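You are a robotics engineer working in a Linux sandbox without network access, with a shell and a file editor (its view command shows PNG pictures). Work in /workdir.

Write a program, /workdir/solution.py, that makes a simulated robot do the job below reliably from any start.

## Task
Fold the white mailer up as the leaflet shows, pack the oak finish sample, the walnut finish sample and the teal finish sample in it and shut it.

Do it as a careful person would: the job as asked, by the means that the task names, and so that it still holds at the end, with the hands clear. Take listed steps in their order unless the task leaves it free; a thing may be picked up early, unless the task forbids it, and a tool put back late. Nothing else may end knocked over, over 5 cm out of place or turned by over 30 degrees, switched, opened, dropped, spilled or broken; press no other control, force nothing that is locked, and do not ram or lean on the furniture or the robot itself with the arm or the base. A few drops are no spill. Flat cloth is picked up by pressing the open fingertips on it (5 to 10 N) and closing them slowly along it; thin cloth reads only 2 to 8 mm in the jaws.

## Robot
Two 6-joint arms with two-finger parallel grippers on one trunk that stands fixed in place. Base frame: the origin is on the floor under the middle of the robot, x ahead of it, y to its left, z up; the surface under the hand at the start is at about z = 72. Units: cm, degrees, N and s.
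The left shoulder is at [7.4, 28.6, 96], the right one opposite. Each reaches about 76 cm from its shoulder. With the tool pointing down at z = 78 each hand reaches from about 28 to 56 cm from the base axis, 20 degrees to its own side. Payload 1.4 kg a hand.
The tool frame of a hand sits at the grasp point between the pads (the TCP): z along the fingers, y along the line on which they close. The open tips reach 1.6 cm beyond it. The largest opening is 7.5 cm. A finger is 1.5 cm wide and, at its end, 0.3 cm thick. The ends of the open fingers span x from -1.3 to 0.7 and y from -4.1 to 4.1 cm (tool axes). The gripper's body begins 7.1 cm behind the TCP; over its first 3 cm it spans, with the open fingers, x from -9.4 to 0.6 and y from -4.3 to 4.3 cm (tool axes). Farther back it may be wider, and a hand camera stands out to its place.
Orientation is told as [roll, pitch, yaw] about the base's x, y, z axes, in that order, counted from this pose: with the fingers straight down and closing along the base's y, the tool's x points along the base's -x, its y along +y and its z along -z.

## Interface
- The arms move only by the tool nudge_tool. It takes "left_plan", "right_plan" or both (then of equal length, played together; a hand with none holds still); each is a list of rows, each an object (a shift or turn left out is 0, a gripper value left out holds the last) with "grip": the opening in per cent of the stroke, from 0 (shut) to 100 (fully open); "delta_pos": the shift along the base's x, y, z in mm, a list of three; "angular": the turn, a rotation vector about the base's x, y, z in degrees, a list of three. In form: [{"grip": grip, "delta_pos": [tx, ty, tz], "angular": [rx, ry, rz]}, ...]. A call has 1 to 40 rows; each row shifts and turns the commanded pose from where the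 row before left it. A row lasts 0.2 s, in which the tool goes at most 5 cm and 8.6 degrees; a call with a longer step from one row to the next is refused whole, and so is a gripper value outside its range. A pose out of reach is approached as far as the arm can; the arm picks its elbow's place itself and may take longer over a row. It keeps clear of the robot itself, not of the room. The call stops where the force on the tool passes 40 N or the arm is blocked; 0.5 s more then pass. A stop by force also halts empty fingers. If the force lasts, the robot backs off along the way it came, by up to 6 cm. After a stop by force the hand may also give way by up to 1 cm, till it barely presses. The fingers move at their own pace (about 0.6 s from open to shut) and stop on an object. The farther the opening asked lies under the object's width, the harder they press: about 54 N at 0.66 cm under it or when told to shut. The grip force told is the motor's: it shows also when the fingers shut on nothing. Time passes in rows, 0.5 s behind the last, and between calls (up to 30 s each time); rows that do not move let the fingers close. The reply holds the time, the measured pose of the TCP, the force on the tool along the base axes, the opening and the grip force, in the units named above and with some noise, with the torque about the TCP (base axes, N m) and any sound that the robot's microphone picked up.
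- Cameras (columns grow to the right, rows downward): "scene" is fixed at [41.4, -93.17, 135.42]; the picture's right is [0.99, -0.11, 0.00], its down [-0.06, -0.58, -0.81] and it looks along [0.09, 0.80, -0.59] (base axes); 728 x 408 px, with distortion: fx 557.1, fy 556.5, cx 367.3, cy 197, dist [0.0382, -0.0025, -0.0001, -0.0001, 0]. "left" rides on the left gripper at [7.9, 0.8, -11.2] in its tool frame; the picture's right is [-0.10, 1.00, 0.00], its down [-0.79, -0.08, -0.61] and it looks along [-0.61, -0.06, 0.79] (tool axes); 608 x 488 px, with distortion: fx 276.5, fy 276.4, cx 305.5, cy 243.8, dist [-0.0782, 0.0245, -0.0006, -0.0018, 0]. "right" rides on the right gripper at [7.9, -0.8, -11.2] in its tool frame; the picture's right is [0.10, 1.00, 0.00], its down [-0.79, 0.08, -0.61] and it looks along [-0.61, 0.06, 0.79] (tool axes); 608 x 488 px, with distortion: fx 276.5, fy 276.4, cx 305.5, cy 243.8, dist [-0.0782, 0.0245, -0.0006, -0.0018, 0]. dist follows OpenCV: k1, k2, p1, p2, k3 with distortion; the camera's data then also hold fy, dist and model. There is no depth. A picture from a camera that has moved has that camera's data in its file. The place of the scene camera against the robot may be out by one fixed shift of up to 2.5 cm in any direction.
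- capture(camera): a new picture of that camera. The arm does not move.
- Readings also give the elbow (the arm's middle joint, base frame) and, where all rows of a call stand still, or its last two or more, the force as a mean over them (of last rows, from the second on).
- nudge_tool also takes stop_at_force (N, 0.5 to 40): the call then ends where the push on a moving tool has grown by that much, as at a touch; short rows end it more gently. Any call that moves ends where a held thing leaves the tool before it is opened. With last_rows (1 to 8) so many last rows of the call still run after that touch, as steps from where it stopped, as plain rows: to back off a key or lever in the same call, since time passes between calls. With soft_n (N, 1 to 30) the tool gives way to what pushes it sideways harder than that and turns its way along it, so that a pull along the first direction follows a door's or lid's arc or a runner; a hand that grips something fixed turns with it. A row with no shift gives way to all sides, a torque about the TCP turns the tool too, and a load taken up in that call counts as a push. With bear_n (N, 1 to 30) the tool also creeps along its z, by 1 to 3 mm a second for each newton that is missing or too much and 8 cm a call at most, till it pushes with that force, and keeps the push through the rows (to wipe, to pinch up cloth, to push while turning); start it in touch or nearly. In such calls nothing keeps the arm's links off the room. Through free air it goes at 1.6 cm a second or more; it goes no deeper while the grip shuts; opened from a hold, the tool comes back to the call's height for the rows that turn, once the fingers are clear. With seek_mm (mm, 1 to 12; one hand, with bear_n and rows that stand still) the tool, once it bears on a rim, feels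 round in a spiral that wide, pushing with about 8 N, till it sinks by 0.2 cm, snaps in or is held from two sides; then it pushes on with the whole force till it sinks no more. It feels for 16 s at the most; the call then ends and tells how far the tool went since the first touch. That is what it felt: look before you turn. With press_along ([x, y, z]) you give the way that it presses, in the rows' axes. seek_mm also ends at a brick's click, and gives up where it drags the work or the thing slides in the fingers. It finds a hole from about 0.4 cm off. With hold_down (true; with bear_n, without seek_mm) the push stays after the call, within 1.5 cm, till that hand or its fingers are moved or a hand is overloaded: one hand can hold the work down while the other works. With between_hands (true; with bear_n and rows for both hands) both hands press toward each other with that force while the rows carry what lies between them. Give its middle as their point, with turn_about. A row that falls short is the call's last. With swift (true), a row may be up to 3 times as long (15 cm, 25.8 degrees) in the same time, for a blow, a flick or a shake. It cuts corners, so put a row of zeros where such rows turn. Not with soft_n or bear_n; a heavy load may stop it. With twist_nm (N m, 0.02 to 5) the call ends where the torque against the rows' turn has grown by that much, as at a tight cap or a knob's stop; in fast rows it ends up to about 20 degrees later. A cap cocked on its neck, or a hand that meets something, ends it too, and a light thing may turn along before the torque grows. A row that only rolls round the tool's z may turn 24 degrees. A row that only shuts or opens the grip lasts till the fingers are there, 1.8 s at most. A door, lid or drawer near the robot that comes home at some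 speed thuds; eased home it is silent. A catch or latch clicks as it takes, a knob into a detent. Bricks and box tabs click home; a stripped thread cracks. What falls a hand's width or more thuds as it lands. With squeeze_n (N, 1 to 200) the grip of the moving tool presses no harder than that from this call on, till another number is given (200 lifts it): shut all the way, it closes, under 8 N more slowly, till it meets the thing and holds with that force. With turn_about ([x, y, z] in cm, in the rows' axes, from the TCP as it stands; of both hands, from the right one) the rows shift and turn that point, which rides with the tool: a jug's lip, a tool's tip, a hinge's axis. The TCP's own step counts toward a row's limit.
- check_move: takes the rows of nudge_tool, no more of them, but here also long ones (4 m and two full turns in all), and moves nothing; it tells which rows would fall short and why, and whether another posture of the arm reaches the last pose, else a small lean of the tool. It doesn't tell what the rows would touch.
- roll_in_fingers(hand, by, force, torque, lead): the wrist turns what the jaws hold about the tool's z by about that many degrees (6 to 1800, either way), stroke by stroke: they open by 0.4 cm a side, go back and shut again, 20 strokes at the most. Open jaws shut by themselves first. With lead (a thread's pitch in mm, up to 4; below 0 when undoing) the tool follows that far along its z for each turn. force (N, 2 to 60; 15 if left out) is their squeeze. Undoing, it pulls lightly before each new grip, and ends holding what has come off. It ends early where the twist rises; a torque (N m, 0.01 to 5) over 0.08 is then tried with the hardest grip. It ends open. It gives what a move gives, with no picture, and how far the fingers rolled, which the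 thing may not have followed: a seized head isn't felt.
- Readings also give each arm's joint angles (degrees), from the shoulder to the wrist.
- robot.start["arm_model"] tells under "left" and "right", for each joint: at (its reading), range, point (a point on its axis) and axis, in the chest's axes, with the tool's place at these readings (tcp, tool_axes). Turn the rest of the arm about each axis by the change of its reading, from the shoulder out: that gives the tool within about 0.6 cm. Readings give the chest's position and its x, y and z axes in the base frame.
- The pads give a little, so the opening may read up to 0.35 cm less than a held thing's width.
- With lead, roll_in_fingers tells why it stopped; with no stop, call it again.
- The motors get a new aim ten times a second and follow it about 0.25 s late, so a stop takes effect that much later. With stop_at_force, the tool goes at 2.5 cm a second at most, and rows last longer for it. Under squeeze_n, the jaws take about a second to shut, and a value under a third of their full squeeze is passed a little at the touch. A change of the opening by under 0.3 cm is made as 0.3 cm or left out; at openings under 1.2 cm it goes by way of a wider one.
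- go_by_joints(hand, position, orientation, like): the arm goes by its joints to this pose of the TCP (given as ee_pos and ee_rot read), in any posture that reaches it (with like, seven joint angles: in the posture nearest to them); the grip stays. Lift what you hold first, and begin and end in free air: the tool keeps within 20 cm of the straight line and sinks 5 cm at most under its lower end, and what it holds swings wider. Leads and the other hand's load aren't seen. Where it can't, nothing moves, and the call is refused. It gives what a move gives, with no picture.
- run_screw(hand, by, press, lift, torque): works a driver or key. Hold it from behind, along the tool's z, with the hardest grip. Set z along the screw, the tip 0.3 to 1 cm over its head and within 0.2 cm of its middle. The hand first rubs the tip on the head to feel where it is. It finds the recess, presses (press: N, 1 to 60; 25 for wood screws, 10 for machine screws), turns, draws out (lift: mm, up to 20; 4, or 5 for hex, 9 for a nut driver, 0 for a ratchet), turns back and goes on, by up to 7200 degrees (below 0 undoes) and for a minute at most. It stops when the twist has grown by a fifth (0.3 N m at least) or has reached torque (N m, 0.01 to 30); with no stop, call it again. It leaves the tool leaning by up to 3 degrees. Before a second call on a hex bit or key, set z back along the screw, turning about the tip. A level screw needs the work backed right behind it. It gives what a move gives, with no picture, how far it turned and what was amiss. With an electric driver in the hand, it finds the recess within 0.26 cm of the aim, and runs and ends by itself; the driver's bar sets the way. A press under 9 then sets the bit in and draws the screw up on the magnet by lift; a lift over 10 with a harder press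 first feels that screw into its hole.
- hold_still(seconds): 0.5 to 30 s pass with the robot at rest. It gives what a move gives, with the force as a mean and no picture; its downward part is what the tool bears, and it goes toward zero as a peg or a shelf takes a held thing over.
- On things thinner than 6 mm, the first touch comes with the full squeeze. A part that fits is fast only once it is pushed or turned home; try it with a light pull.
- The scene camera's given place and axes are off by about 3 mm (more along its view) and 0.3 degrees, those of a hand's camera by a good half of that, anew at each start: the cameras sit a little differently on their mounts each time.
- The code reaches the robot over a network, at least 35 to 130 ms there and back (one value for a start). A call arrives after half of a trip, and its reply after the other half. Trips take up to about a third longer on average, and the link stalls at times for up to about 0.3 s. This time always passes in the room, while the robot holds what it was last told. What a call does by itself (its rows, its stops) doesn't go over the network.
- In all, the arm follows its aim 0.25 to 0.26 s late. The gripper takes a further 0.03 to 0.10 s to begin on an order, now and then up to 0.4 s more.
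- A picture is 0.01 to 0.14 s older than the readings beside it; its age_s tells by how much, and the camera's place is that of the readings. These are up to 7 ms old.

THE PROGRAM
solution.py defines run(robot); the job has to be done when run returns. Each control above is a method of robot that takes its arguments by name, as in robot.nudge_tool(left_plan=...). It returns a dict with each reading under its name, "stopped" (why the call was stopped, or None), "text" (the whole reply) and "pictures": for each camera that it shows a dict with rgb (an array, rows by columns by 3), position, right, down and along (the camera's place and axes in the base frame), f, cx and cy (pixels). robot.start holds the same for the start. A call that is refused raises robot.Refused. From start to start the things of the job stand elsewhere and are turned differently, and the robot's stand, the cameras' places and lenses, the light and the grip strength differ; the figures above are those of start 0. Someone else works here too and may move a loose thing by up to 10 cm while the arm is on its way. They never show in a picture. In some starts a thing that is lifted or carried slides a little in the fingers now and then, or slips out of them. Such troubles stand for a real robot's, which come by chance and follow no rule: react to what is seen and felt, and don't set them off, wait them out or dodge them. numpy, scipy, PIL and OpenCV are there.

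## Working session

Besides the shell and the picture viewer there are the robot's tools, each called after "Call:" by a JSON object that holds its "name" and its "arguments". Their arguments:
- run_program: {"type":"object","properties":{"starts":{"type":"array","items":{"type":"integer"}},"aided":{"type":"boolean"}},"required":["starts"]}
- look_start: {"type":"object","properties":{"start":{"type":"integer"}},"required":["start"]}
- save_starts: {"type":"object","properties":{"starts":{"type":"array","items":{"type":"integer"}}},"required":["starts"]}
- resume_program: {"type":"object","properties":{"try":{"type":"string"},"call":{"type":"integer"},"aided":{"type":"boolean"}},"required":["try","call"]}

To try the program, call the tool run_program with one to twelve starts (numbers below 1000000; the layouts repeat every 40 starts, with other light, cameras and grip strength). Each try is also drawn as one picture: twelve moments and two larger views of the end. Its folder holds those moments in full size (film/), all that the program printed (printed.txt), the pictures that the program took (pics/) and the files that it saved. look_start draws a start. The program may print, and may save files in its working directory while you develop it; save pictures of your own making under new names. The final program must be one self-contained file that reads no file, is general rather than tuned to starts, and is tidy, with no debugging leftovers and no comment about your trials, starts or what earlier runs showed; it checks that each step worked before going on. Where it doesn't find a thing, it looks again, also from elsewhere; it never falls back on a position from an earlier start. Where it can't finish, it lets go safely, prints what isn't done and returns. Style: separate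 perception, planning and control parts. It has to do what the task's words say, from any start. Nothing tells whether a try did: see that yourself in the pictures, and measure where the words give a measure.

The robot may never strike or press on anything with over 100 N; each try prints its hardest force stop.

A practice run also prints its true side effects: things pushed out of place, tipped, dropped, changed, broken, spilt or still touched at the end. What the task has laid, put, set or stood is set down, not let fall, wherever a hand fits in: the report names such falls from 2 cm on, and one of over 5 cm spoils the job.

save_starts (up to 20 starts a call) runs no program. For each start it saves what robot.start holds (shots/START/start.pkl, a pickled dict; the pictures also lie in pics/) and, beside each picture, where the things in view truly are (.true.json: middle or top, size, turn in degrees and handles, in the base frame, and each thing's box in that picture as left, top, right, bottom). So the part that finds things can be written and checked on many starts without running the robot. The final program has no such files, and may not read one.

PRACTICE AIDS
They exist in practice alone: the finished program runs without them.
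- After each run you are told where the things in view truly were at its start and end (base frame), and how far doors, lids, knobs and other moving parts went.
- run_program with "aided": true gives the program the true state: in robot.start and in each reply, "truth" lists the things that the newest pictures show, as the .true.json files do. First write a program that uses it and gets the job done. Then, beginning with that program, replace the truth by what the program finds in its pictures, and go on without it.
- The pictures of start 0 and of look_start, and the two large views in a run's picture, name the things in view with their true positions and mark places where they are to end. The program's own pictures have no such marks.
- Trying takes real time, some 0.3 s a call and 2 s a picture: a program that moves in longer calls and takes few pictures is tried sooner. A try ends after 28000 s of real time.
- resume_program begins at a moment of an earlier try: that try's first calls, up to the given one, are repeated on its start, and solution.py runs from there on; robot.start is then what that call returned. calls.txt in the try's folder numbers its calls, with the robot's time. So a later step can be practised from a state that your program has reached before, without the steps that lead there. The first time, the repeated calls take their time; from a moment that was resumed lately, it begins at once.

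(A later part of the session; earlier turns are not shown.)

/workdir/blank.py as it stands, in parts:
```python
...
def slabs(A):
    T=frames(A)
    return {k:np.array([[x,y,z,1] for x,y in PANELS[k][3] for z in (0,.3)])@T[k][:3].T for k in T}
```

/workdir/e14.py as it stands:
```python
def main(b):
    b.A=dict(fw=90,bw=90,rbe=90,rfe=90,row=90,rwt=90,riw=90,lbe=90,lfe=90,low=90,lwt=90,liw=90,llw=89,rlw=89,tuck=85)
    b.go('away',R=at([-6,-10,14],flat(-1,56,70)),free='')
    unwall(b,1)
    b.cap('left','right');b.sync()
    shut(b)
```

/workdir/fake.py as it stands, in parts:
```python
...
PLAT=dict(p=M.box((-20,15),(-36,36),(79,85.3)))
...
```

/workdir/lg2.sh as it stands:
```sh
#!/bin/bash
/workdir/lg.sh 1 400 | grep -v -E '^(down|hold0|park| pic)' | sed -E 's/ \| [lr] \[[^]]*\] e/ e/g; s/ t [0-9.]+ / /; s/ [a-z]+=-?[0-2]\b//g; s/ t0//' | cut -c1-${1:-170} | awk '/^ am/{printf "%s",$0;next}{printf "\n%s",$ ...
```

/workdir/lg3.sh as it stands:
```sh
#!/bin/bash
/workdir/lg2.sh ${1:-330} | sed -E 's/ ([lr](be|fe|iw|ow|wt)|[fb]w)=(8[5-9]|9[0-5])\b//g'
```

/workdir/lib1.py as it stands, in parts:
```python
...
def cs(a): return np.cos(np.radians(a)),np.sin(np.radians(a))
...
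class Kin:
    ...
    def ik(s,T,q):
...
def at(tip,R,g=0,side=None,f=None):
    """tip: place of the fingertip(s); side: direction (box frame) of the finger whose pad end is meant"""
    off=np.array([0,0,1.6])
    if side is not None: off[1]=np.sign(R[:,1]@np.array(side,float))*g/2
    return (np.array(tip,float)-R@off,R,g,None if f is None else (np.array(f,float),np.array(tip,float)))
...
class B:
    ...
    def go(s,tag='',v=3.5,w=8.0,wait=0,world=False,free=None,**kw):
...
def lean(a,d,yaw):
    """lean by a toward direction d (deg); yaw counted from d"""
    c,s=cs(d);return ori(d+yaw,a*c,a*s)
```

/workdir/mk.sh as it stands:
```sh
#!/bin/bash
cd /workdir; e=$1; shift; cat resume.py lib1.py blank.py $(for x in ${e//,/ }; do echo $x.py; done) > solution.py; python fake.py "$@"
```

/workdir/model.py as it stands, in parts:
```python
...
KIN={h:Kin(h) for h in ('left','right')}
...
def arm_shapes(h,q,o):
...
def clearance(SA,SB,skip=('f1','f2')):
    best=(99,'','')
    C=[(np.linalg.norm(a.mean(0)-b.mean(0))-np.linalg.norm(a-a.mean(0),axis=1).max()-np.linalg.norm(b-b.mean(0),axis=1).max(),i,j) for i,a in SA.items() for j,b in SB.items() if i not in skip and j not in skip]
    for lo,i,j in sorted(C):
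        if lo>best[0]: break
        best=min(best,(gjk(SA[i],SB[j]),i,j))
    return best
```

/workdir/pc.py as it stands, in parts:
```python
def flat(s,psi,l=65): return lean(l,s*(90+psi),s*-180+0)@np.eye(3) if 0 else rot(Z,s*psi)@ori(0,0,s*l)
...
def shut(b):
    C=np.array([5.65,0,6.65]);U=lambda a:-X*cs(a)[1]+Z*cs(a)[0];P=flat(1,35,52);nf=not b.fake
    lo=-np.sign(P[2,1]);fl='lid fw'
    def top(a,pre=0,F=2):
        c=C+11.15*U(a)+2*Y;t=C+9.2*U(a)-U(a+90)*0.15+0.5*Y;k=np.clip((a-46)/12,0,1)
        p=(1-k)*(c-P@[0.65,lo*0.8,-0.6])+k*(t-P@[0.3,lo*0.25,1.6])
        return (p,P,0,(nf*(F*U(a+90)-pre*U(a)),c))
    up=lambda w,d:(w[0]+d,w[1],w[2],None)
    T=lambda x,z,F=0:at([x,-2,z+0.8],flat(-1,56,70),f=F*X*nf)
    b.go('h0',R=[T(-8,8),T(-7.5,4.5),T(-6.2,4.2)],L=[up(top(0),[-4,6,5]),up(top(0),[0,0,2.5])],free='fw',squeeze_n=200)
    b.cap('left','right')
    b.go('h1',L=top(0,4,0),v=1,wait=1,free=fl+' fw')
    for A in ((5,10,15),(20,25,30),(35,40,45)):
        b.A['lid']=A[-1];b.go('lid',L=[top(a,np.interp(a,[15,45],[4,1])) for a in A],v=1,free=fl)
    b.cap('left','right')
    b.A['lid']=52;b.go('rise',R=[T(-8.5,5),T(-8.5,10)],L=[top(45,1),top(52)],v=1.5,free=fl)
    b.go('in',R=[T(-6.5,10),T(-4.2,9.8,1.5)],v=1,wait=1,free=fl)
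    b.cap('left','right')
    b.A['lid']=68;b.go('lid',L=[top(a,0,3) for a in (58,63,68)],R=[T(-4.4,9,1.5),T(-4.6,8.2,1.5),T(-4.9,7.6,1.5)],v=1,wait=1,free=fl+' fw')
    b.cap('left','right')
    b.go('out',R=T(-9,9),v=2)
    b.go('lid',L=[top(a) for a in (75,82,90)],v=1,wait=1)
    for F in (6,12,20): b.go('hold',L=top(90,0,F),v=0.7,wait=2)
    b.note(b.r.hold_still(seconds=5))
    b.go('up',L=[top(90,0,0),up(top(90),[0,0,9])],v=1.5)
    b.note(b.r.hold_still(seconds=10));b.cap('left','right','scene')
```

```bash
cd /workdir; cat > tmp/srch.py <<'EOF'
import sys;sys.path.insert(0,'/workdir');sys.path.insert(0,'/workdir/tmp')
RESUME=None
exec(open('/workdir/lib1.py').read());exec(open('/workdir/blank.py').read());exec(open('/workdir/pb.py').read());exec(open('/workdir/pc.py').read())
import model as M, itertools
from fake import PLAT
A=dict(fw=90,bw=90,rbe=90,rfe=90,row=90,rwt=90,riw=90,lbe=90,lfe=90,low=90,lwt=90,liw=90,llw=89,rlw=89)
C=np.array([5.65,0,6.65]);U=lambda a:-X*cs(a)[1]+Z*cs(a)[0]
def top(a,P):
    lo=-np.sign(P[2,1])
    c=C+11.15*U(a)+2*Y;t=C+9.2*U(a)-U(a+90)*0.15+0.5*Y;k=np.clip((a-46)/12,0,1)
    return (1-k)*(c-P@[0.65,lo*0.8,-0.6])+k*(t-P@[0.3,lo*0.25,1.6]),P
res=[]
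o=np.array([42.5,11.8,72]);SL={}
for lid in (30,45,52,64):
    pr,Rr=top(lid,flat(1,35,52));qr,er=M.KIN['left'].ik(M.H(Rr,pr+o));SL[lid]=M.arm_shapes('left',qr,0)
for l,d,yw in itertools.product((55,62,70),(-115,-130,-145),(90,110,130,150,170)):
    R=lean(l,d,yw);m=dict(ik=0,pl=99,lo=99,arm=99,cd=99,lim=99,cd2=99);q=None
    for lid,tk,x,z,kind in ((30,80,-6.2,5,0),(45,80,-6.2,5,0),(45,80,-8.5,5.5,0),(52,80,-8.5,10.5,0),(52,112,-4.3,10,1),(64,102,-4.9,8,1)):
        p=at([x,-2,z],R)[0];q,e=M.KIN['right'].ik(M.H(R,p+o),q);S=M.arm_shapes('right',q,0)
        ob={k:v+o for k,v in slabs(dict(A,lid=lid,tuck=tk)).items() if k in (('lid','tuck','rlw') if kind==0 else ('lid','rlw','row'))}
        H={k:v for k,v in S.items() if k in('f1','f2','root','rail','cam','rod','motor')}
        m['cd' if kind==0 else 'cd2']=min(m['cd' if kind==0 else 'cd2'],M.clearance(H,ob,skip=())[0])
        m['ik']=max(m['ik'],e);m['lim']=min(m['lim'],np.abs(q[:,None]-M.KIN['right'].lim).min())
        m['pl']=min(m['pl'],M.clearance({k:v for k,v in S.items() if k not in('upper','elbow')},PLAT,skip=())[0])
        m['lo']=min(m['lo'],min(v[:,2].min() for v in S.values())-72);m['arm']=min(m['arm'],M.clearance(S,SL[lid])[0])
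    if m['ik']<.1 and m['cd']>0.3 and m['lo']>0.5: print(l,d,yw,{k:round(float(v),1) for k,v in m.items()})
EOF
python tmp/srch.py
```

```text
55 -130 90 {'ik': 0.0, 'pl': 2.2, 'lo': 4.8, 'arm': 4.6, 'cd': 0.4, 'lim': 28.3, 'cd2': 0.0}
55 -145 90 {'ik': 0.0, 'pl': 1.9, 'lo': 4.8, 'arm': 1.4, 'cd': 1.1, 'lim': 15.3, 'cd2': 0.4}
62 -130 90 {'ik': 0.0, 'pl': 1.8, 'lo': 4.8, 'arm': 5.9, 'cd': 0.5, 'lim': 23.3, 'cd2': 0.0}
62 -145 90 {'ik': 0.0, 'pl': 1.4, 'lo': 4.8, 'arm': 2.7, 'cd': 1.1, 'lim': 17.1, 'cd2': 0.7}
62 -145 110 {'ik': 0.0, 'pl': 1.0, 'lo': 4.6, 'arm': 6.1, 'cd': 0.3, 'lim': 29.1, 'cd2': 0.5}
70 -130 90 {'ik': 0.0, 'pl': 1.5, 'lo': 3.9, 'arm': 7.3, 'cd': 0.8, 'lim': 6.5, 'cd2': 0.0}
70 -130 110 {'ik': 0.0, 'pl': 1.5, 'lo': 3.8, 'arm': 8.4, 'cd': 0.9, 'lim': 10.0, 'cd2': 0.0}
70 -145 90 {'ik': 0.0, 'pl': 0.8, 'lo': 3.9, 'arm': 4.3, 'cd': 1.1, 'lim': 8.0, 'cd2': 1.1}
70 -145 110 {'ik': 0.0, 'pl': 0.9, 'lo': 3.8, 'arm': 7.0, 'cd': 1.2, 'lim': 11.7, 'cd2': 0.9}
```

```bash
cd /workdir; sed -i 's/itertools.product((55,62,70),(-115,-130,-145),(90,110,130,150,170))/itertools.product((45,55,62,70),(-105,-115,-130,-145),(-90,-110,-130,-150))/' tmp/srch.py; python tmp/srch.py
```

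```text
45 -130 -90 {'ik': 0.0, 'pl': 5.0, 'lo': 4.8, 'arm': 1.1, 'cd': 0.9, 'lim': 33.6, 'cd2': 1.3}
45 -130 -110 {'ik': 0.0, 'pl': 5.8, 'lo': 4.7, 'arm': 0.0, 'cd': 0.7, 'lim': 53.2, 'cd2': 1.2}
45 -130 -130 {'ik': 0.0, 'pl': 8.0, 'lo': 4.6, 'arm': 0.2, 'cd': 0.7, 'lim': 55.6, 'cd2': 1.3}
45 -145 -90 {'ik': 0.0, 'pl': 4.8, 'lo': 4.8, 'arm': 0.0, 'cd': 1.2, 'lim': 47.8, 'cd2': 1.6}
45 -145 -110 {'ik': 0.0, 'pl': 6.2, 'lo': 4.7, 'arm': 0.0, 'cd': 1.2, 'lim': 60.5, 'cd2': 1.6}
45 -145 -130 {'ik': 0.0, 'pl': 8.1, 'lo': 4.6, 'arm': 0.0, 'cd': 1.2, 'lim': 61.7, 'cd2': 1.5}
55 -115 -90 {'ik': 0.0, 'pl': 4.8, 'lo': 4.8, 'arm': 4.6, 'cd': 0.8, 'lim': 20.5, 'cd2': 1.2}
55 -115 -110 {'ik': 0.0, 'pl': 5.9, 'lo': 4.6, 'arm': 2.9, 'cd': 0.5, 'lim': 40.4, 'cd2': 1.0}
55 -130 -90 {'ik': 0.0, 'pl': 3.9, 'lo': 4.8, 'arm': 2.6, 'cd': 1.0, 'lim': 32.8, 'cd2': 1.6}
55 -130 -110 {'ik': 0.0, 'pl': 5.1, 'lo': 4.6, 'arm': 1.0, 'cd': 1.0, 'lim': 44.9, 'cd2': 1.6}
55 -130 -130 {'ik': 0.0, 'pl': 6.6, 'lo': 4.5, 'arm': 1.0, 'cd': 1.0, 'lim': 46.8, 'cd2': 1.7}
55 -130 -150 {'ik': 0.0, 'pl': 7.8, 'lo': 3.2, 'arm': 0.9, 'cd': 0.8, 'lim': 47.6, 'cd2': 1.3}
55 -145 -90 {'ik': 0.0, 'pl': 2.6, 'lo': 4.8, 'arm': 0.4, 'cd': 1.1, 'lim': 45.2, 'cd2': 2.0}
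55 -145 -110 {'ik': 0.0, 'pl': 4.0, 'lo': 4.6, 'arm': 0.0, 'cd': 1.1, 'lim': 52.9, 'cd2': 2.1}
55 -145 -130 {'ik': 0.0, 'pl': 5.3, 'lo': 4.5, 'arm': 0.1, 'cd': 1.1, 'lim': 53.3, 'cd2': 1.9}
55 -145 -150 {'ik': 0.0, 'pl': 6.0, 'lo': 3.2, 'arm': 0.0, 'cd': 0.8, 'lim': 52.8, 'cd2': 1.3}
62 -105 -90 {'ik': 0.0, 'pl': 3.9, 'lo': 4.8, 'arm': 7.2, 'cd': 0.8, 'lim': 13.9, 'cd2': 0.9}
62 -115 -90 {'ik': 0.0, 'pl': 2.5, 'lo': 4.8, 'arm': 5.6, 'cd': 0.9, 'lim': 21.6, 'cd2': 1.4}
62 -115 -110 {'ik': 0.0, 'pl': 3.6, 'lo': 4.6, 'arm': 4.2, 'cd': 0.9, 'lim': 26.9, 'cd2': 1.2}
62 -115 -130 {'ik': 0.0, 'pl': 5.0, 'lo': 3.0, 'arm': 3.5, 'cd': 0.7, 'lim': 30.6, 'cd2': 1.1}
62 -115 -150 {'ik': 0.0, 'pl': 6.3, 'lo': 1.3, 'arm': 3.6, 'cd': 0.6, 'lim': 33.7, 'cd2': 1.2}
62 -130 -90 {'ik': 0.0, 'pl': 1.8, 'lo': 4.8, 'arm': 3.4, 'cd': 1.0, 'lim': 26.5, 'cd2': 1.9}
62 -130 -110 {'ik': 0.0, 'pl': 3.0, 'lo': 4.6, 'arm': 2.4, 'cd': 1.0, 'lim': 30.0, 'cd2': 1.9}
62 -130 -130 {'ik': 0.0, 'pl': 4.2, 'lo': 3.0, 'arm': 1.8, 'cd': 1.0, 'lim': 32.8, 'cd2': 2.0}
62 -130 -150 {'ik': 0.0, 'pl': 5.2, 'lo': 1.3, 'arm': 1.9, 'cd': 1.0, 'lim': 34.6, 'cd2': 1.5}
62 -145 -90 {'ik': 0.0, 'pl': 0.8, 'lo': 4.8, 'arm': 1.3, 'cd': 1.1, 'lim': 36.7, 'cd2': 2.3}
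62 -145 -110 {'ik': 0.0, 'pl': 1.9, 'lo': 4.6, 'arm': 0.5, 'cd': 1.1, 'lim': 39.4, 'cd2': 2.4}
62 -145 -130 {'ik': 0.0, 'pl': 3.1, 'lo': 3.0, 'arm': 0.5, 'cd': 1.1, 'lim': 41.1, 'cd2': 2.1}
62 -145 -150 {'ik': 0.0, 'pl': 4.3, 'lo': 1.3, 'arm': 0.3, 'cd': 1.1, 'lim': 41.7, 'cd2': 1.5}
70 -105 -90 {'ik': 0.0, 'pl': 2.2, 'lo': 3.9, 'arm': 8.5, 'cd': 0.9, 'lim': 8.1, 'cd2': 1.2}
70 -105 -110 {'ik': 0.0, 'pl': 2.8, 'lo': 3.8, 'arm': 7.0, 'cd': 0.8, 'lim': 11.8, 'cd2': 0.8}
70 -105 -130 {'ik': 0.0, 'pl': 3.9, 'lo': 1.0, 'arm': 6.1, 'cd': 0.9, 'lim': 15.7, 'cd2': 0.5}
70 -115 -90 {'ik': 0.0, 'pl': 0.8, 'lo': 3.9, 'arm': 6.9, 'cd': 0.9, 'lim': 6.1, 'cd2': 1.7}
70 -115 -110 {'ik': 0.0, 'pl': 1.4, 'lo': 3.8, 'arm': 5.7, 'cd': 0.9, 'lim': 9.7, 'cd2': 1.5}
70 -115 -130 {'ik': 0.0, 'pl': 2.5, 'lo': 1.0, 'arm': 4.9, 'cd': 0.9, 'lim': 13.2, 'cd2': 1.5}
70 -130 -90 {'ik': 0.0, 'pl': 0.1, 'lo': 3.9, 'arm': 4.4, 'cd': 1.0, 'lim': 9.9, 'cd2': 2.2}
70 -130 -110 {'ik': 0.0, 'pl': 0.4, 'lo': 3.8, 'arm': 3.7, 'cd': 1.0, 'lim': 13.0, 'cd2': 2.3}
70 -130 -130 {'ik': 0.0, 'pl': 1.3, 'lo': 1.0, 'arm': 3.1, 'cd': 1.0, 'lim': 15.5, 'cd2': 2.4}
70 -145 -90 {'ik': 0.0, 'pl': 0.0, 'lo': 3.9, 'arm': 2.3, 'cd': 1.1, 'lim': 20.5, 'cd2': 2.5}
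70 -145 -110 {'ik': 0.0, 'pl': 0.5, 'lo': 3.8, 'arm': 1.9, 'cd': 1.1, 'lim': 22.9, 'cd2': 2.7}
70 -145 -130 {'ik': 0.0, 'pl': 1.0, 'lo': 1.0, 'arm': 1.4, 'cd': 1.1, 'lim': 24.3, 'cd2': 2.3}
```

```bash
cd /workdir; sed -i 's/at(\[x,-2,z+0.8\],flat(-1,56,70)/at([x,-2.5,z+0.5],lean(55,-116,-95)/' pc.py; sed -i 's/b.go(.away.,R=at(\[-6,-10,14\],flat(-1,56,70)),free=..)/b.go("away",R=[at([-5,-12,16],lean(60,-125,140)),at([-7,-10,12],lean(55,-116,-150)),at([-7,-8,10],lean(55,-116,-95))],free="")/' e14.py; ./mk.sh pb,pc,e14 21 | cut -c1-150
```

```text
!! h1 ik0.0 arms 11.0 cam m5 plat 19.4 x13 low 19.0 rail card 0.4 l.f1 tuck l[  5  23 116  -1  57  59] lim55
!! lid ik0.0 arms 9.8 cam m5 plat 16.5 x13 low 18.7 rail card 0.4 l.f1 tuck l[  5  18 124  -5  57  60] lim51
!! lid ik0.0 arms 8.6 cam m5 plat 13.8 x13 low 17.5 rail card 0.4 l.f1 tuck l[  6  15 132 -10  58  61] lim43
!! lid ik0.0 arms 7.9 cam rail plat 11.5 x13 low 15.8 rail card 0.4 l.f1 tuck l[  7  15 139 -17  58  61] lim36
!! rise ik0.0 arms 4.9 cam rail plat 6.2 m4 low 6.5 rail card 0.4 l.f1 tuck l[  8  16 141 -21  59  62] lim34 r[ 54  27 137 -38  77 -94] lim23
!! in ik0.0 arms 4.0 f1 f2 plat 7.6 rail low 11.7 rail card 0.0 r.f1 tuck r[ 49  31 129 -33  73 -98] lim20
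!! lid ik0.0 arms 3.7 f1 f2 plat 9.4 cam low 9.5 rail card 0.0 r.f1 tuck l[  8  19 145 -29  59  62] lim30 r[ 49  35 131 -39  73 -97] lim21
time 48
```

Call:
{"name": "resume_program", "arguments": {"try": "064_start21", "call": 286, "aided": true}}

```text
start 21: the program ran to its end; ended at 584 s after 33 calls; force stops 0; side effects: none; picture: runs/066_start21/film.png
truly, at the start (base frame, cm): white mailer middle [40.7, 5.3, 72.1], turned -67.0 degrees; oak finish sample middle [36.9, -24.5, 74.2], turned -94.0 degrees; white mailer inside top [41.0, 5.5, 72.3], turned -67.0 degrees; walnut finish sample middle [45.8, -25.0, 74.2], turned -94.0 degrees; teal finish sample middle [54.8, -25.6, 74.2], turned -94.0 degrees; white mailer front wall middle [32.5, 1.8, 72.1], turned to 0.0 degrees (shut 90.0, open 0.0); white mailer left front ear middle [27.9, 12.9, 72.1], turned to -0.0 degrees (shut 90.0, open 0.0); sample board middle [45.8, -25.0, 72.7], turned -94.0 degrees; white mailer right front ear middle [37.3, -9.2, 72.1], turned to -0.0 degrees (shut 90.0, open 0.0); white mailer left outer wall middle [35.5, 17.3, 72.1], turned to -0.0 degrees (shut 90.0, open 0.0); white mailer right inner wall middle [48.6, -13.3, 72.1], turned to 0.0 degrees (shut 90.0, open 0.0); white mailer left wall top middle [34.1, 20.6, 72.1], turned to 0.0 degrees (shut 90.0, open 0.0); white mailer right wall top middle [47.2, -10.0, 72.1], turned to 0.0 degrees (shut 90.0, open 0.0); white mailer right outer wall middle [45.8, -6.7, 72.1], turned to -0.0 degrees (shut 90.0, open 0.0); white mailer left inner wall middle [32.7, 23.9, 72.1], turned to 0.0 degrees (shut 90.0, open 0.0); white mailer back wall middle [48.9, 8.8, 72.1], turned to -0.0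 degrees (shut 90.0, open 0.0)
truly, at the end (base frame, cm): white mailer middle [42.2, 12.7, 72.1], turned -72.0 degrees; oak finish sample middle [43.9, 11.0, 73.1], turned -162.0 degrees; walnut finish sample middle [43.7, 11.0, 74.7], turned -163.0 degrees; teal finish sample middle [43.7, 11.0, 76.3], turned -163.0 degrees; white mailer tuck flap middle [36.1, 10.7, 84.8], turned to 36.4 degrees (shut 90.0, open 0.0); white mailer front wall middle [36.8, 10.9, 75.4], turned to 89.5 degrees (shut 90.0, open 0.0); white mailer lid middle [43.1, 13.0, 81.8], turned to 54.2 degrees (shut 90.0, open 0.0); white mailer right front ear middle [42.2, 2.7, 75.3], turned to 89.5 degrees (shut 90.0, open 0.0); white mailer right lid wing middle [44.6, 4.3, 79.8], turned to 89.1 degrees (shut 90.0, open 0.0); white mailer right wall top middle [45.2, 3.6, 78.7], turned to 87.2 degrees (shut 90.0, open 0.0); white mailer left lid wing middle [39.0, 20.9, 79.8], turned to 88.6 degrees (shut 90.0, open 0.0); white mailer right inner wall middle [45.1, 4.0, 75.5], turned to 92.2 degrees (shut 90.0, open 0.0); white mailer right outer wall middle [45.3, 3.3, 75.4], turned to 89.6 degrees (shut 90.0, open 0.0); white mailer left wall top middle [39.2, 21.7, 78.7], turned to 82.1 degrees (shut 90.0, open 0.0); white mailer left front ear middle [36.1, 20.7, 75.3], turned to 89.5 degrees (shut 90.0, open 0.0); white mailer left inner wall middle [39.3, 21.3, 75.5], turned to 97.2 degrees (shut 90.0, open 0.0)
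truly, parts that move: white mailer front wall turns from 90 (shut) to 0 (open) degrees: 0 at the start, 0 to 90.6 on the way, 89.5 at the end; white mailer left front ear turns from 90 (shut) to 0 (open) degrees: -0 at the start, -0 to 89.5 on the way, 89.5 at the end; white mailer right front ear turns from 90 (shut) to 0 (open) degrees: -0 at the start, -0 to 89.5 on the way, 89.5 at the end; white mailer left outer wall turns from 90 (shut) to 0 (open) degrees: -0 at the start, -0 to 89.7 on the way, 89.6 at the end; white mailer right inner wall turns from 90 (shut) to 0 (open) degrees: 0 at the start, 0 to 92.2 on the way, 92.2 at the end; white mailer left wall top turns from 90 (shut) to 0 (open) degrees: 0 at the start, 0 to 82.3 on the way, 82.1 at the end; white mailer right wall top turns from 90 (shut) to 0 (open) degrees: 0 at the start, 0 to 87.2 on the way, 87.2 at the end; white mailer right outer wall turns from 90 (shut) to 0 (open) degrees: -0 at the start, -0 to 89.6 on the way, 89.6 at the end
```

```bash
cd /workdir; ./lg3.sh 250 | sed 's/ liw=9[0-9]//; s/ lwt=82//; s/ [lr]lw=8[89]//g'
```

```text
away M[0.3 0.1 0.2] -84 e [0.1 -0.3 -1.1] F [-0.5 -0.4 0.5]
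un0 M[0.2 -0. 0.2] -84 e [-0. -0. 0.] F [-0.6 -0.6 0.9] o 0.86 40.4
un1 M[0.2 -0. 0.1] -84 e [-0.1 -0.1 0. ] F [-0.7 -0.4 0.6] o 2.97 0.1
un2 M[0.2 -0. 0.1] -84 tf=80 e [-0.5 -0.1 -0.3] F [-0.8 -0.5 -1.2] o 2.97 0.1
h0 M[0.3 0.1 0.1] -83 tf=80 e [-0.4 -0.2 -0.1] F [-0.8 0.3 -0.8] e [-0.4 0. -1.2] F [-1.1 -0.7 0.5]
h1 M[0.3 0.1 0.1] -83 tf=80 e [-0.2 0.2 -0.5] F [-0.4 0.3 5.0]
lid M[0.3 0.1 0.1] -83 l=11 tf=80 e [0.2 0.1 -0.4] F [2.0 -0.4 2.4]
lid M[0.3 0.1 0.1] -83 l=25 tf=80 e [0.5 0. -0.1] F [2.1 1.1 3.2]
lid M[0.3 0.1 0.1] -83 l=41 tf=80 e [0.2 0. 0.1] F [0.9 0.5 1.3]
rise M[0.2 0.2 0.2] -83 l=48 tf=79 e [0.1 -0.1 0.1] F [1.0 0.7 1.8] e [-0.2 -0.2 -1.5] F [-0.2 -1.1 -1.5]
in M[0.2 0.4 0.1] -75 l=47 tf=100 e [-0.6 -0.7 -2. ] F [-2.0 -1.3 -1.0]
lid M[0.2 0.4 0.1] -75 l=47 tf=108 e [1.8 -0.2 2.1] F [-0.8 4.3 8.8] e [0.6 -0.2 -0.2] F [-2.7 -3.2 2.9]
out M[-0.8 -0. 0.1] -78 l=56 tf=80 e [0.1 -0.2 -1.3] F [1.6 0.5 -0.2]
lid M[-0.8 -0.1 0.1] -77 l=67 tf=67 e [1.5 -0.7 1.9] F [-0.3 0.8 5.2]
hold M[-0.8 -0.1 0.1] -77 l=70 tf=60 e [1.4 -0.6 1.4] F [1.2 -0.1 6.2]
hold M[-0.3 0.7 0.1] -73 l=82 tf=31 e [1.4 0.3 -0.2] F [2.5 -1.0 6.4]
hold M[-0.1 0.9 0.1] -72 l=88 tf=15 e [0.6 0.9 -1.2] F [1.6 -0.4 13.8]
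up M[-0.1 0.9 0.1] -72 l=54 tf=36 e [-0.5 0. -0.4] F [-0.4 0.1 -1.1]
```

```bash
cd /workdir; python - <<'EOF'
s=open('pc.py').read()
s=s.replace("at([x,-2.5,z+0.5],lean(55,-116,-95)","at([x,-0.5,z+1+1.2*nf],lean(55,-116,-95)")
s=s.replace("c=C+11.15*U(a)+2*Y;t=C+9.2*U(a)-U(a+90)*0.15+0.5*Y","c=C+11.15*U(a)+1*Y;t=C+9.2*U(a)-U(a+90)*0.15")
s=s.replace("""    b.A['lid']=68;b.go('lid',L=[top(a,0,3) for a in (58,63,68)],R=[T(-4.4,9,1.5),T(-4.6,8.2,1.5),T(-4.9,7.6,1.5)],v=1,wait=1,free=fl+' fw')
""","""    for a,x,z in ((58,-4.3,9.4),(63,-4.5,8.8),(68,-4.8,8.2),(72,-5,7.8)):
        b.A['lid']=a;b.go('lid',L=top(a,0,3),R=T(x,z,1.5),v=1,wait=1,free=fl+' fw tuck')
""").replace("T(-6.5,10),T(-4.2,9.8,1.5)","T(-6.5,10.5),T(-4.2,10.2,1.5)").replace("(75,82,90)","(78,84,90)")
open('pc.py','w').write(s)
EOF
./mk.sh pb,pc,e14 21 | cut -c1-90
```

```text
!! h1 ik0.0 arms 8.4 cam m5 plat 19.5 x13 low 19.0 rail card 0.4 l.f1 tuck l[  6  23 116  
!! lid ik0.0 arms 7.0 cam m5 plat 16.6 x13 low 18.7 rail card 0.4 l.f1 tuck l[  7  19 124 
!! lid ik0.0 arms 5.7 cam m5 plat 13.9 x13 low 17.5 rail card 0.4 l.f1 tuck l[  8  16 131 
!! lid ik0.0 arms 5.0 cam m5 plat 11.6 x13 low 15.8 rail card 0.4 l.f1 tuck l[  9  15 138 
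!! rise ik0.0 arms 2.5 cam rail plat 6.4 rail low 7.0 rail card 0.4 l.f1 tuck l[  9  16 14
!! in ik0.0 arms 1.4 cam rail plat 7.3 rail low 12.6 rail card 0.0 r.f1 tuck r[ 51  31 125
!! lid ik0.0 arms 1.4 f1 f2 plat 9.5 cam low 10.6 rail card 2.4 l.rail llw l[  9  19 145 -
!! lid ik0.0 arms 1.3 f1 f2 plat 8.9 cam low 10.2 rail card 2.4 l.rail llw l[  9  21 146 -
!! out ik0.0 arms 1.1 cam rail plat 6.0 rail low 10.6 rail  r[ 57  30 134 -38  79 -93] lim
time 50
```

Call:
{"name": "resume_program", "arguments": {"try": "064_start21", "call": 286, "aided": true}}

```text
start 21: the program ran to its end; ended at 587 s after 36 calls; force stops 0; side effects: sample mailer flap is still touched; picture: runs/067_start21/film.png
truly, at the start (base frame, cm): white mailer middle [40.7, 5.3, 72.1], turned -67.0 degrees; oak finish sample middle [36.9, -24.5, 74.2], turned -94.0 degrees; white mailer inside top [41.0, 5.5, 72.3], turned -67.0 degrees; walnut finish sample middle [45.8, -25.0, 74.2], turned -94.0 degrees; teal finish sample middle [54.8, -25.6, 74.2], turned -94.0 degrees; white mailer front wall middle [32.5, 1.8, 72.1], turned to 0.0 degrees (shut 90.0, open 0.0); white mailer left front ear middle [27.9, 12.9, 72.1], turned to -0.0 degrees (shut 90.0, open 0.0); sample board middle [45.8, -25.0, 72.7], turned -94.0 degrees; white mailer right front ear middle [37.3, -9.2, 72.1], turned to -0.0 degrees (shut 90.0, open 0.0); white mailer left outer wall middle [35.5, 17.3, 72.1], turned to -0.0 degrees (shut 90.0, open 0.0); white mailer right inner wall middle [48.6, -13.3, 72.1], turned to 0.0 degrees (shut 90.0, open 0.0); white mailer left wall top middle [34.1, 20.6, 72.1], turned to 0.0 degrees (shut 90.0, open 0.0); white mailer right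 wall top middle [47.2, -10.0, 72.1], turned to 0.0 degrees (shut 90.0, open 0.0); white mailer right outer wall middle [45.8, -6.7, 72.1], turned to -0.0 degrees (shut 90.0, open 0.0); white mailer left inner wall middle [32.7, 23.9, 72.1], turned to 0.0 degrees (shut 90.0, open 0.0); white mailer back wall middle [48.9, 8.8, 72.1], turned to -0.0 degrees (shut 90.0, open 0.0)
truly, at the end (base frame, cm): white mailer middle [42.7, 11.9, 72.1], turned -83.0 degrees; oak finish sample middle [44.0, 10.2, 73.1], turned -173.0 degrees; walnut finish sample middle [43.8, 10.2, 74.7], turned -173.0 degrees; teal finish sample middle [43.8, 10.1, 76.3], turned -173.0 degrees; white mailer tuck flap middle [36.3, 11.1, 81.7], turned to 69.2 degrees (shut 90.0, open 0.0); white mailer front wall middle [37.1, 11.2, 75.4], turned to 90.7 degrees (shut 90.0, open 0.0); white mailer lid middle [43.3, 12.0, 81.2], turned to 61.6 degrees (shut 90.0, open 0.0); white mailer right lid wing middle [43.3, 3.2, 79.0], turned to 89.2 degrees (shut 90.0, open 0.0); white mailer right front ear middle [40.8, 2.1, 75.2], turned to 89.5 degrees (shut 90.0, open 0.0); white mailer right wall top middle [43.9, 2.5, 78.7], turned to 87.2 degrees (shut 90.0, open 0.0); white mailer right inner wall middle [43.8, 2.8, 75.5], turned to 92.2 degrees (shut 90.0, open 0.0); white mailer right outer wall middle [43.9, 2.1, 75.4], turned to 89.6 degrees (shut 90.0, open 0.0); white mailer left lid wing middle [41.1, 20.5, 79.0], turned to 88.6 degrees (shut 90.0, open 0.0); white mailer left wall top middle [41.5, 21.3, 78.7], turned to 82.1 degrees (shut 90.0, open 0.0); white mailer left inner wall middle [41.5, 21.0, 75.5], turned to 97.2 degrees (shut 90.0, open 0.0); white mailer left outer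 wall middle [41.4, 21.7, 75.4], turned to 89.6 degrees (shut 90.0, open 0.0)
truly, parts that move: white mailer front wall turns from 90 (shut) to 0 (open) degrees: 0 at the start, 0 to 91.2 on the way, 90.7 at the end; white mailer left front ear turns from 90 (shut) to 0 (open) degrees: -0 at the start, -0 to 89.5 on the way, 89.5 at the end; white mailer right front ear turns from 90 (shut) to 0 (open) degrees: -0 at the start, -0 to 89.5 on the way, 89.5 at the end; white mailer left outer wall turns from 90 (shut) to 0 (open) degrees: -0 at the start, -0 to 89.7 on the way, 89.6 at the end; white mailer right inner wall turns from 90 (shut) to 0 (open) degrees: 0 at the start, 0 to 92.2 on the way, 92.2 at the end; white mailer left wall top turns from 90 (shut) to 0 (open) degrees: 0 at the start, 0 to 82.3 on the way, 82.1 at the end; white mailer right wall top turns from 90 (shut) to 0 (open) degrees: 0 at the start, 0 to 87.2 on the way, 87.2 at the end; white mailer right outer wall turns from 90 (shut) to 0 (open) degrees: -0 at the start, -0 to 89.6 on the way, 89.6 at the end
```

```bash
cd /workdir; ./lg3.sh 250 | sed 's/ liw=9[0-9]//; s/ lwt=82//; s/ [lr]lw=8[89]//g'
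```

```text
away M[0.3 0.1 0.2] -84 e [-0.1 -0.1 -1.1] F [-0.1 -0.5 -0.4]
un0 M[0.2 -0. 0.2] -84 e [-0. -0. 0.] F [-0.6 -0.6 0.9] o 0.86 40.4
un1 M[0.2 -0. 0.1] -84 e [-0.1 -0. -0. ] F [0.4 -0.6 -0.6] o 2.97 0.1
un2 M[0.2 -0. 0.1] -84 tf=80 e [-0.5 -0.1 -0.3] F [-1.1 -0.8 0.0] o 2.97 0.0
h0 M[0.3 0.1 0.1] -84 tf=80 e [-0.3 -0.2 -0.1] F [-0.1 0.1 -0.8] e [-0.3 -0.1 -1.2] F [-0.8 -0.8 -0.1]
h1 M[0.4 0.1 0.1] -84 tf=80 e [-0.2 0.1 -0.5] F [0.1 0.4 4.3]
lid M[0.4 0.1 0.1] -84 l=12 tf=80 e [0.1 0. -0.4] F [2.3 -0.4 2.8]
lid M[0.4 0.1 0.1] -84 l=26 tf=80 e [0.5 0. -0.2] F [3.6 0.4 1.5]
lid M[0.4 0.1 0.2] -83 l=41 tf=80 e [0.2 0. -0. ] F [0.7 -0.5 0.8]
rise M[0.2 0.1 0.1] -84 l=48 tf=79 e [0.1 -0.2 0.1] F [1.0 0.6 1.9] e [-0.2 -0.2 -1.4] F [-0.1 -1.2 -1.3]
in M[0.3 0.1 0.1] -83 l=46 tf=106 e [-1.4 -0.3 -2.5] F [-2.7 -0.4 -1.9]
lid M[0.3 0.1 0.2] -83 l=49 tf=108 e [0.5 -0.5 0.8] F [1.9 -0.5 3.3] e [-1.2 -0.3 -2.4] F [-2.4 0.4 -1.3]
lid M[0.3 0.1 0.1] -83 l=52 tf=108 e [0.6 -0.6 0.9] F [1.0 0.5 4.7] e [-1.1 -0.3 -2.4] F [-1.7 0.3 -1.3]
lid M[0.3 0.1 0.1] -83 l=54 tf=108 e [0.9 -0.5 1.3] F [2.0 -0.5 3.1] e [-0.9 -0.3 -2.1] F [-2.2 0.0 -0.3]
lid M[0.3 0.1 0.1] -83 l=54 tf=108 e [1.3 -0.6 1.8] F [0.2 1.3 6.0] e [-0.7 -0.3 -1.7] F [-1.0 0.1 0.1]
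out M[0.3 0.1 0.1] -83 l=63 tf=78 e [-0.1 -0.2 -1.4] F [1.3 0.2 -0.2]
lid M[0.3 0.1 0.1] -83 l=82 tf=71 e [-0. -0.2 0.2] F [0.3 -0.2 2.8]
hold M[0.3 0.1 0.1] -83 l=84 tf=66 e [-0. -0.1 -0.2] F [0.0 -1.0 3.7]
hold M[0.3 0.1 0.1] -83 l=86 tf=57 e [-0. 0.1 -0.6] F [-1.0 -0.6 8.7]
hold M[0.3 0.1 0.1] -83 l=86 tf=48 e [-0.2 0.3 -1. ] F [0.1 -0.1 13.0]
up M[0.3 0.1 0.1] -83 l=62 tf=69 e [-0.4 -0.1 -0.3] F [-0.7 -1.0 -0.2]
```

```bash
cd /workdir; python - <<'EOF'
s=open('pc.py').read()
s=s.replace("T(-6.5,10.5),T(-4.2,10.2,1.5)","T(-6.5,12.5),T(-3.6,12.3,2)").replace("((58,-4.3,9.4),(63,-4.5,8.8),(68,-4.8,8.2),(72,-5,7.8))","((58,-3.8,11.6),(63,-4.1,10.9),(68,-4.5,10.2),(72,-4.8,9.6))").replace("T(-8.5,10)","T(-8.5,11)")
open('pc.py','w').write(s)
EOF
./mk.sh pb,pc,e14 21 | cut -c1-90 | tail -6
```

```text
!! lid ik0.0 arms 1.0 f2 f2 plat 10.3 x13 low 13.8 rail card 2.3 l.rail llw l[  9  17 143 
!! lid ik0.0 arms 0.9 f2 f2 plat 9.9 x13 low 13.1 rail card 2.3 l.rail llw l[  9  18 144 -
!! lid ik0.0 arms 0.9 f2 f2 plat 9.5 cam low 12.4 rail card 2.4 l.rail llw l[  9  19 145 -
!! lid ik0.0 arms 1.0 f2 f2 plat 8.9 cam low 11.8 rail card 2.4 l.rail llw l[  9  21 146 -
!! out ik0.0 arms 1.2 cam rail plat 6.0 rail low 11.4 rail  r[ 57  30 134 -38  79 -93] lim
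time 50
```

Call:
{"name": "resume_program", "arguments": {"try": "064_start21", "call": 286, "aided": true}}

```text
start 21: the program ran to its end; ended at 587 s after 36 calls; force stops 0; side effects: sample mailer lid is still touched; picture: runs/068_start21/film.png
truly, at the start (base frame, cm): white mailer middle [40.7, 5.3, 72.1], turned -67.0 degrees; oak finish sample middle [36.9, -24.5, 74.2], turned -94.0 degrees; white mailer inside top [41.0, 5.5, 72.3], turned -67.0 degrees; walnut finish sample middle [45.8, -25.0, 74.2], turned -94.0 degrees; teal finish sample middle [54.8, -25.6, 74.2], turned -94.0 degrees; white mailer front wall middle [32.5, 1.8, 72.1], turned to 0.0 degrees (shut 90.0, open 0.0); white mailer left front ear middle [27.9, 12.9, 72.1], turned to -0.0 degrees (shut 90.0, open 0.0); sample board middle [45.8, -25.0, 72.7], turned -94.0 degrees; white mailer right front ear middle [37.3, -9.2, 72.1], turned to -0.0 degrees (shut 90.0, open 0.0); white mailer left outer wall middle [35.5, 17.3, 72.1], turned to -0.0 degrees (shut 90.0, open 0.0); white mailer right inner wall middle [48.6, -13.3, 72.1], turned to 0.0 degrees (shut 90.0, open 0.0); white mailer left wall top middle [34.1, 20.6, 72.1], turned to 0.0 degrees (shut 90.0, open 0.0); white mailer right wall top middle [47.2, -10.0, 72.1], turned to 0.0 degrees (shut 90.0, open 0.0); white mailer right outer wall middle [45.8, -6.7, 72.1], turned to -0.0 degrees (shut 90.0, open 0.0); white mailer left inner wall middle [32.7, 23.9, 72.1], turned to 0.0 degrees (shut 90.0, open 0.0); white mailer back wall middle [48.9, 8.8, 72.1], turned to -0.0 degrees (shut 90.0, open 0.0)
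truly, at the end (base frame, cm): white mailer middle [39.8, 11.3, 72.1], turned -96.0 degrees; white mailer tuck flap middle [32.9, 12.0, 78.6], turned to 64.0 degrees (shut 90.0, open 0.0); white mailer lid middle [40.0, 11.3, 79.8], turned to 76.9 degrees (shut 90.0, open 0.0); white mailer front wall middle [34.3, 11.9, 75.4], turned to 90.7 degrees (shut 90.0, open 0.0); white mailer right lid wing middle [38.5, 2.7, 77.4], turned to 89.1 degrees (shut 90.0, open 0.0); white mailer right wall top middle [38.8, 1.8, 78.7], turned to 87.1 degrees (shut 90.0, open 0.0); white mailer right inner wall middle [38.9, 2.2, 75.5], turned to 92.2 degrees (shut 90.0, open 0.0); white mailer right outer wall middle [38.8, 1.5, 75.4], turned to 89.6 degrees (shut 90.0, open 0.0); white mailer back wall middle [45.4, 10.7, 75.4], turned to 91.2 degrees (shut 90.0, open 0.0); white mailer left lid wing middle [40.4, 20.0, 77.4], turned to 88.8 degrees (shut 90.0, open 0.0); white mailer left wall top middle [40.8, 20.8, 78.7], turned to 82.1 degrees (shut 90.0, open 0.0); white mailer left inner wall middle [40.8, 20.4, 75.5], turned to 97.2 degrees (shut 90.0, open 0.0); white mailer left outer wall middle [40.9, 21.1, 75.4], turned to 89.6 degrees (shut 90.0, open 0.0); sample board middle [45.8, -25.0, 72.7], turned -94.0 degrees
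truly, parts that move: white mailer front wall turns from 90 (shut) to 0 (open) degrees: 0 at the start, 0 to 91.2 on the way, 90.7 at the end; white mailer left front ear turns from 90 (shut) to 0 (open) degrees: -0 at the start, -0 to 89.5 on the way, 89.5 at the end; white mailer right front ear turns from 90 (shut) to 0 (open) degrees: -0 at the start, -0 to 89.5 on the way, 89.5 at the end; white mailer left outer wall turns from 90 (shut) to 0 (open) degrees: -0 at the start, -0 to 89.7 on the way, 89.6 at the end; white mailer right inner wall turns from 90 (shut) to 0 (open) degrees: 0 at the start, 0 to 92.2 on the way, 92.2 at the end; white mailer left wall top turns from 90 (shut) to 0 (open) degrees: 0 at the start, 0 to 82.3 on the way, 82.1 at the end; white mailer right wall top turns from 90 (shut) to 0 (open) degrees: 0 at the start, 0 to 87.2 on the way, 87.1 at the end; white mailer right outer wall turns from 90 (shut) to 0 (open) degrees: -0 at the start, -0 to 89.6 on the way, 89.6 at the end
```

```bash
cd /workdir; ./lg3.sh 250 | sed 's/ liw=9[0-9]//; s/ lwt=82//; s/ [lr]lw=8[89]//g' | tail -18
```

```text
h0 M[0.3 0.1 0.1] -84 tf=80 e [-0.3 -0.1 -0.1] F [0.3 0.1 -0.9] e [-0.5 0.1 -1.2] F [0.0 -0.1 -1.4]
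h1 M[0.3 0.1 0.1] -84 tf=80 e [-0.2 0.1 -0.6] F [0.7 0.2 4.2]
lid M[0.3 0.1 0.1] -84 l=12 tf=80 e [0.1 0.1 -0.5] F [2.0 0.9 3.3]
lid M[0.3 0.1 0.1] -84 l=26 tf=80 e [0.5 0.1 -0.2] F [2.0 -1.3 1.2]
lid M[0.3 0.1 0.2] -84 l=42 tf=80 e [0.1 0.1 -0.2] F [1.8 0.4 1.7]
rise M[0.2 0.2 0.2] -84 l=48 tf=79 e [0.1 -0.2 0.1] F [1.6 0.0 1.5] e [-0.1 -0.3 -1.5] F [-0.3 0.9 -2.1]
in M[0.2 0.2 0.1] -84 l=48 tf=86 e [0.1 1. 0.9] F [-2.5 -0.2 3.1]
lid M[0.3 0.2 0.2] -83 l=59 tf=79 e [-0.6 -0.1 -0.5] F [0.1 0.1 1.7] e [0.7 0.2 0. ] F [0.2 -1.0 0.3]
lid M[0.3 0.2 0.1] -83 l=63 tf=79 e [-0.6 -0.1 -0.5] F [1.3 0.1 0.6] e [0.8 -0.1 -0.2] F [-0.2 0.4 -0.1]
lid M[0.3 0.2 0.1] -83 l=67 tf=79 e [-0.6 -0. -0.5] F [0.5 0.2 2.7] e [0.9 -0.2 -0.2] F [0.6 -0.5 0.0]
lid M[0.3 0.2 0.1] -83 l=70 tf=79 e [-0.5 -0. -0.4] F [0.4 -0.3 2.1] e [0.9 -0.3 -0.1] F [0.4 -0.6 1.0]
out M[-2.6 -0.2 0.1] -96 l=73 tf=79 e [0.7 0.4 0.1] F [0.9 -0.2 1.9]
lid M[-2.6 -0.2 0.1] -96 l=80 tf=78 e [-0.1 -0.2 0.1] F [0.5 1.0 1.6]
hold M[-2.6 -0.2 0.1] -96 l=83 tf=69 e [-0.1 -0.1 -0.3] F [-0.7 -0.9 3.2]
hold M[-2.6 -0.2 0.1] -96 l=85 tf=62 e [-0.1 0.1 -0.7] F [-0.1 -1.2 7.6]
hold M[-2.6 -0.2 0.1] -96 l=86 tf=53 e [-0.3 0.3 -1. ] F [-1.0 0.7 14.4]
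up M[-2.6 -0.2 0.1] -96 l=77 tf=64 e [-0.4 -0.2 -0.3] F [0.1 -0.5 -1.1]
```

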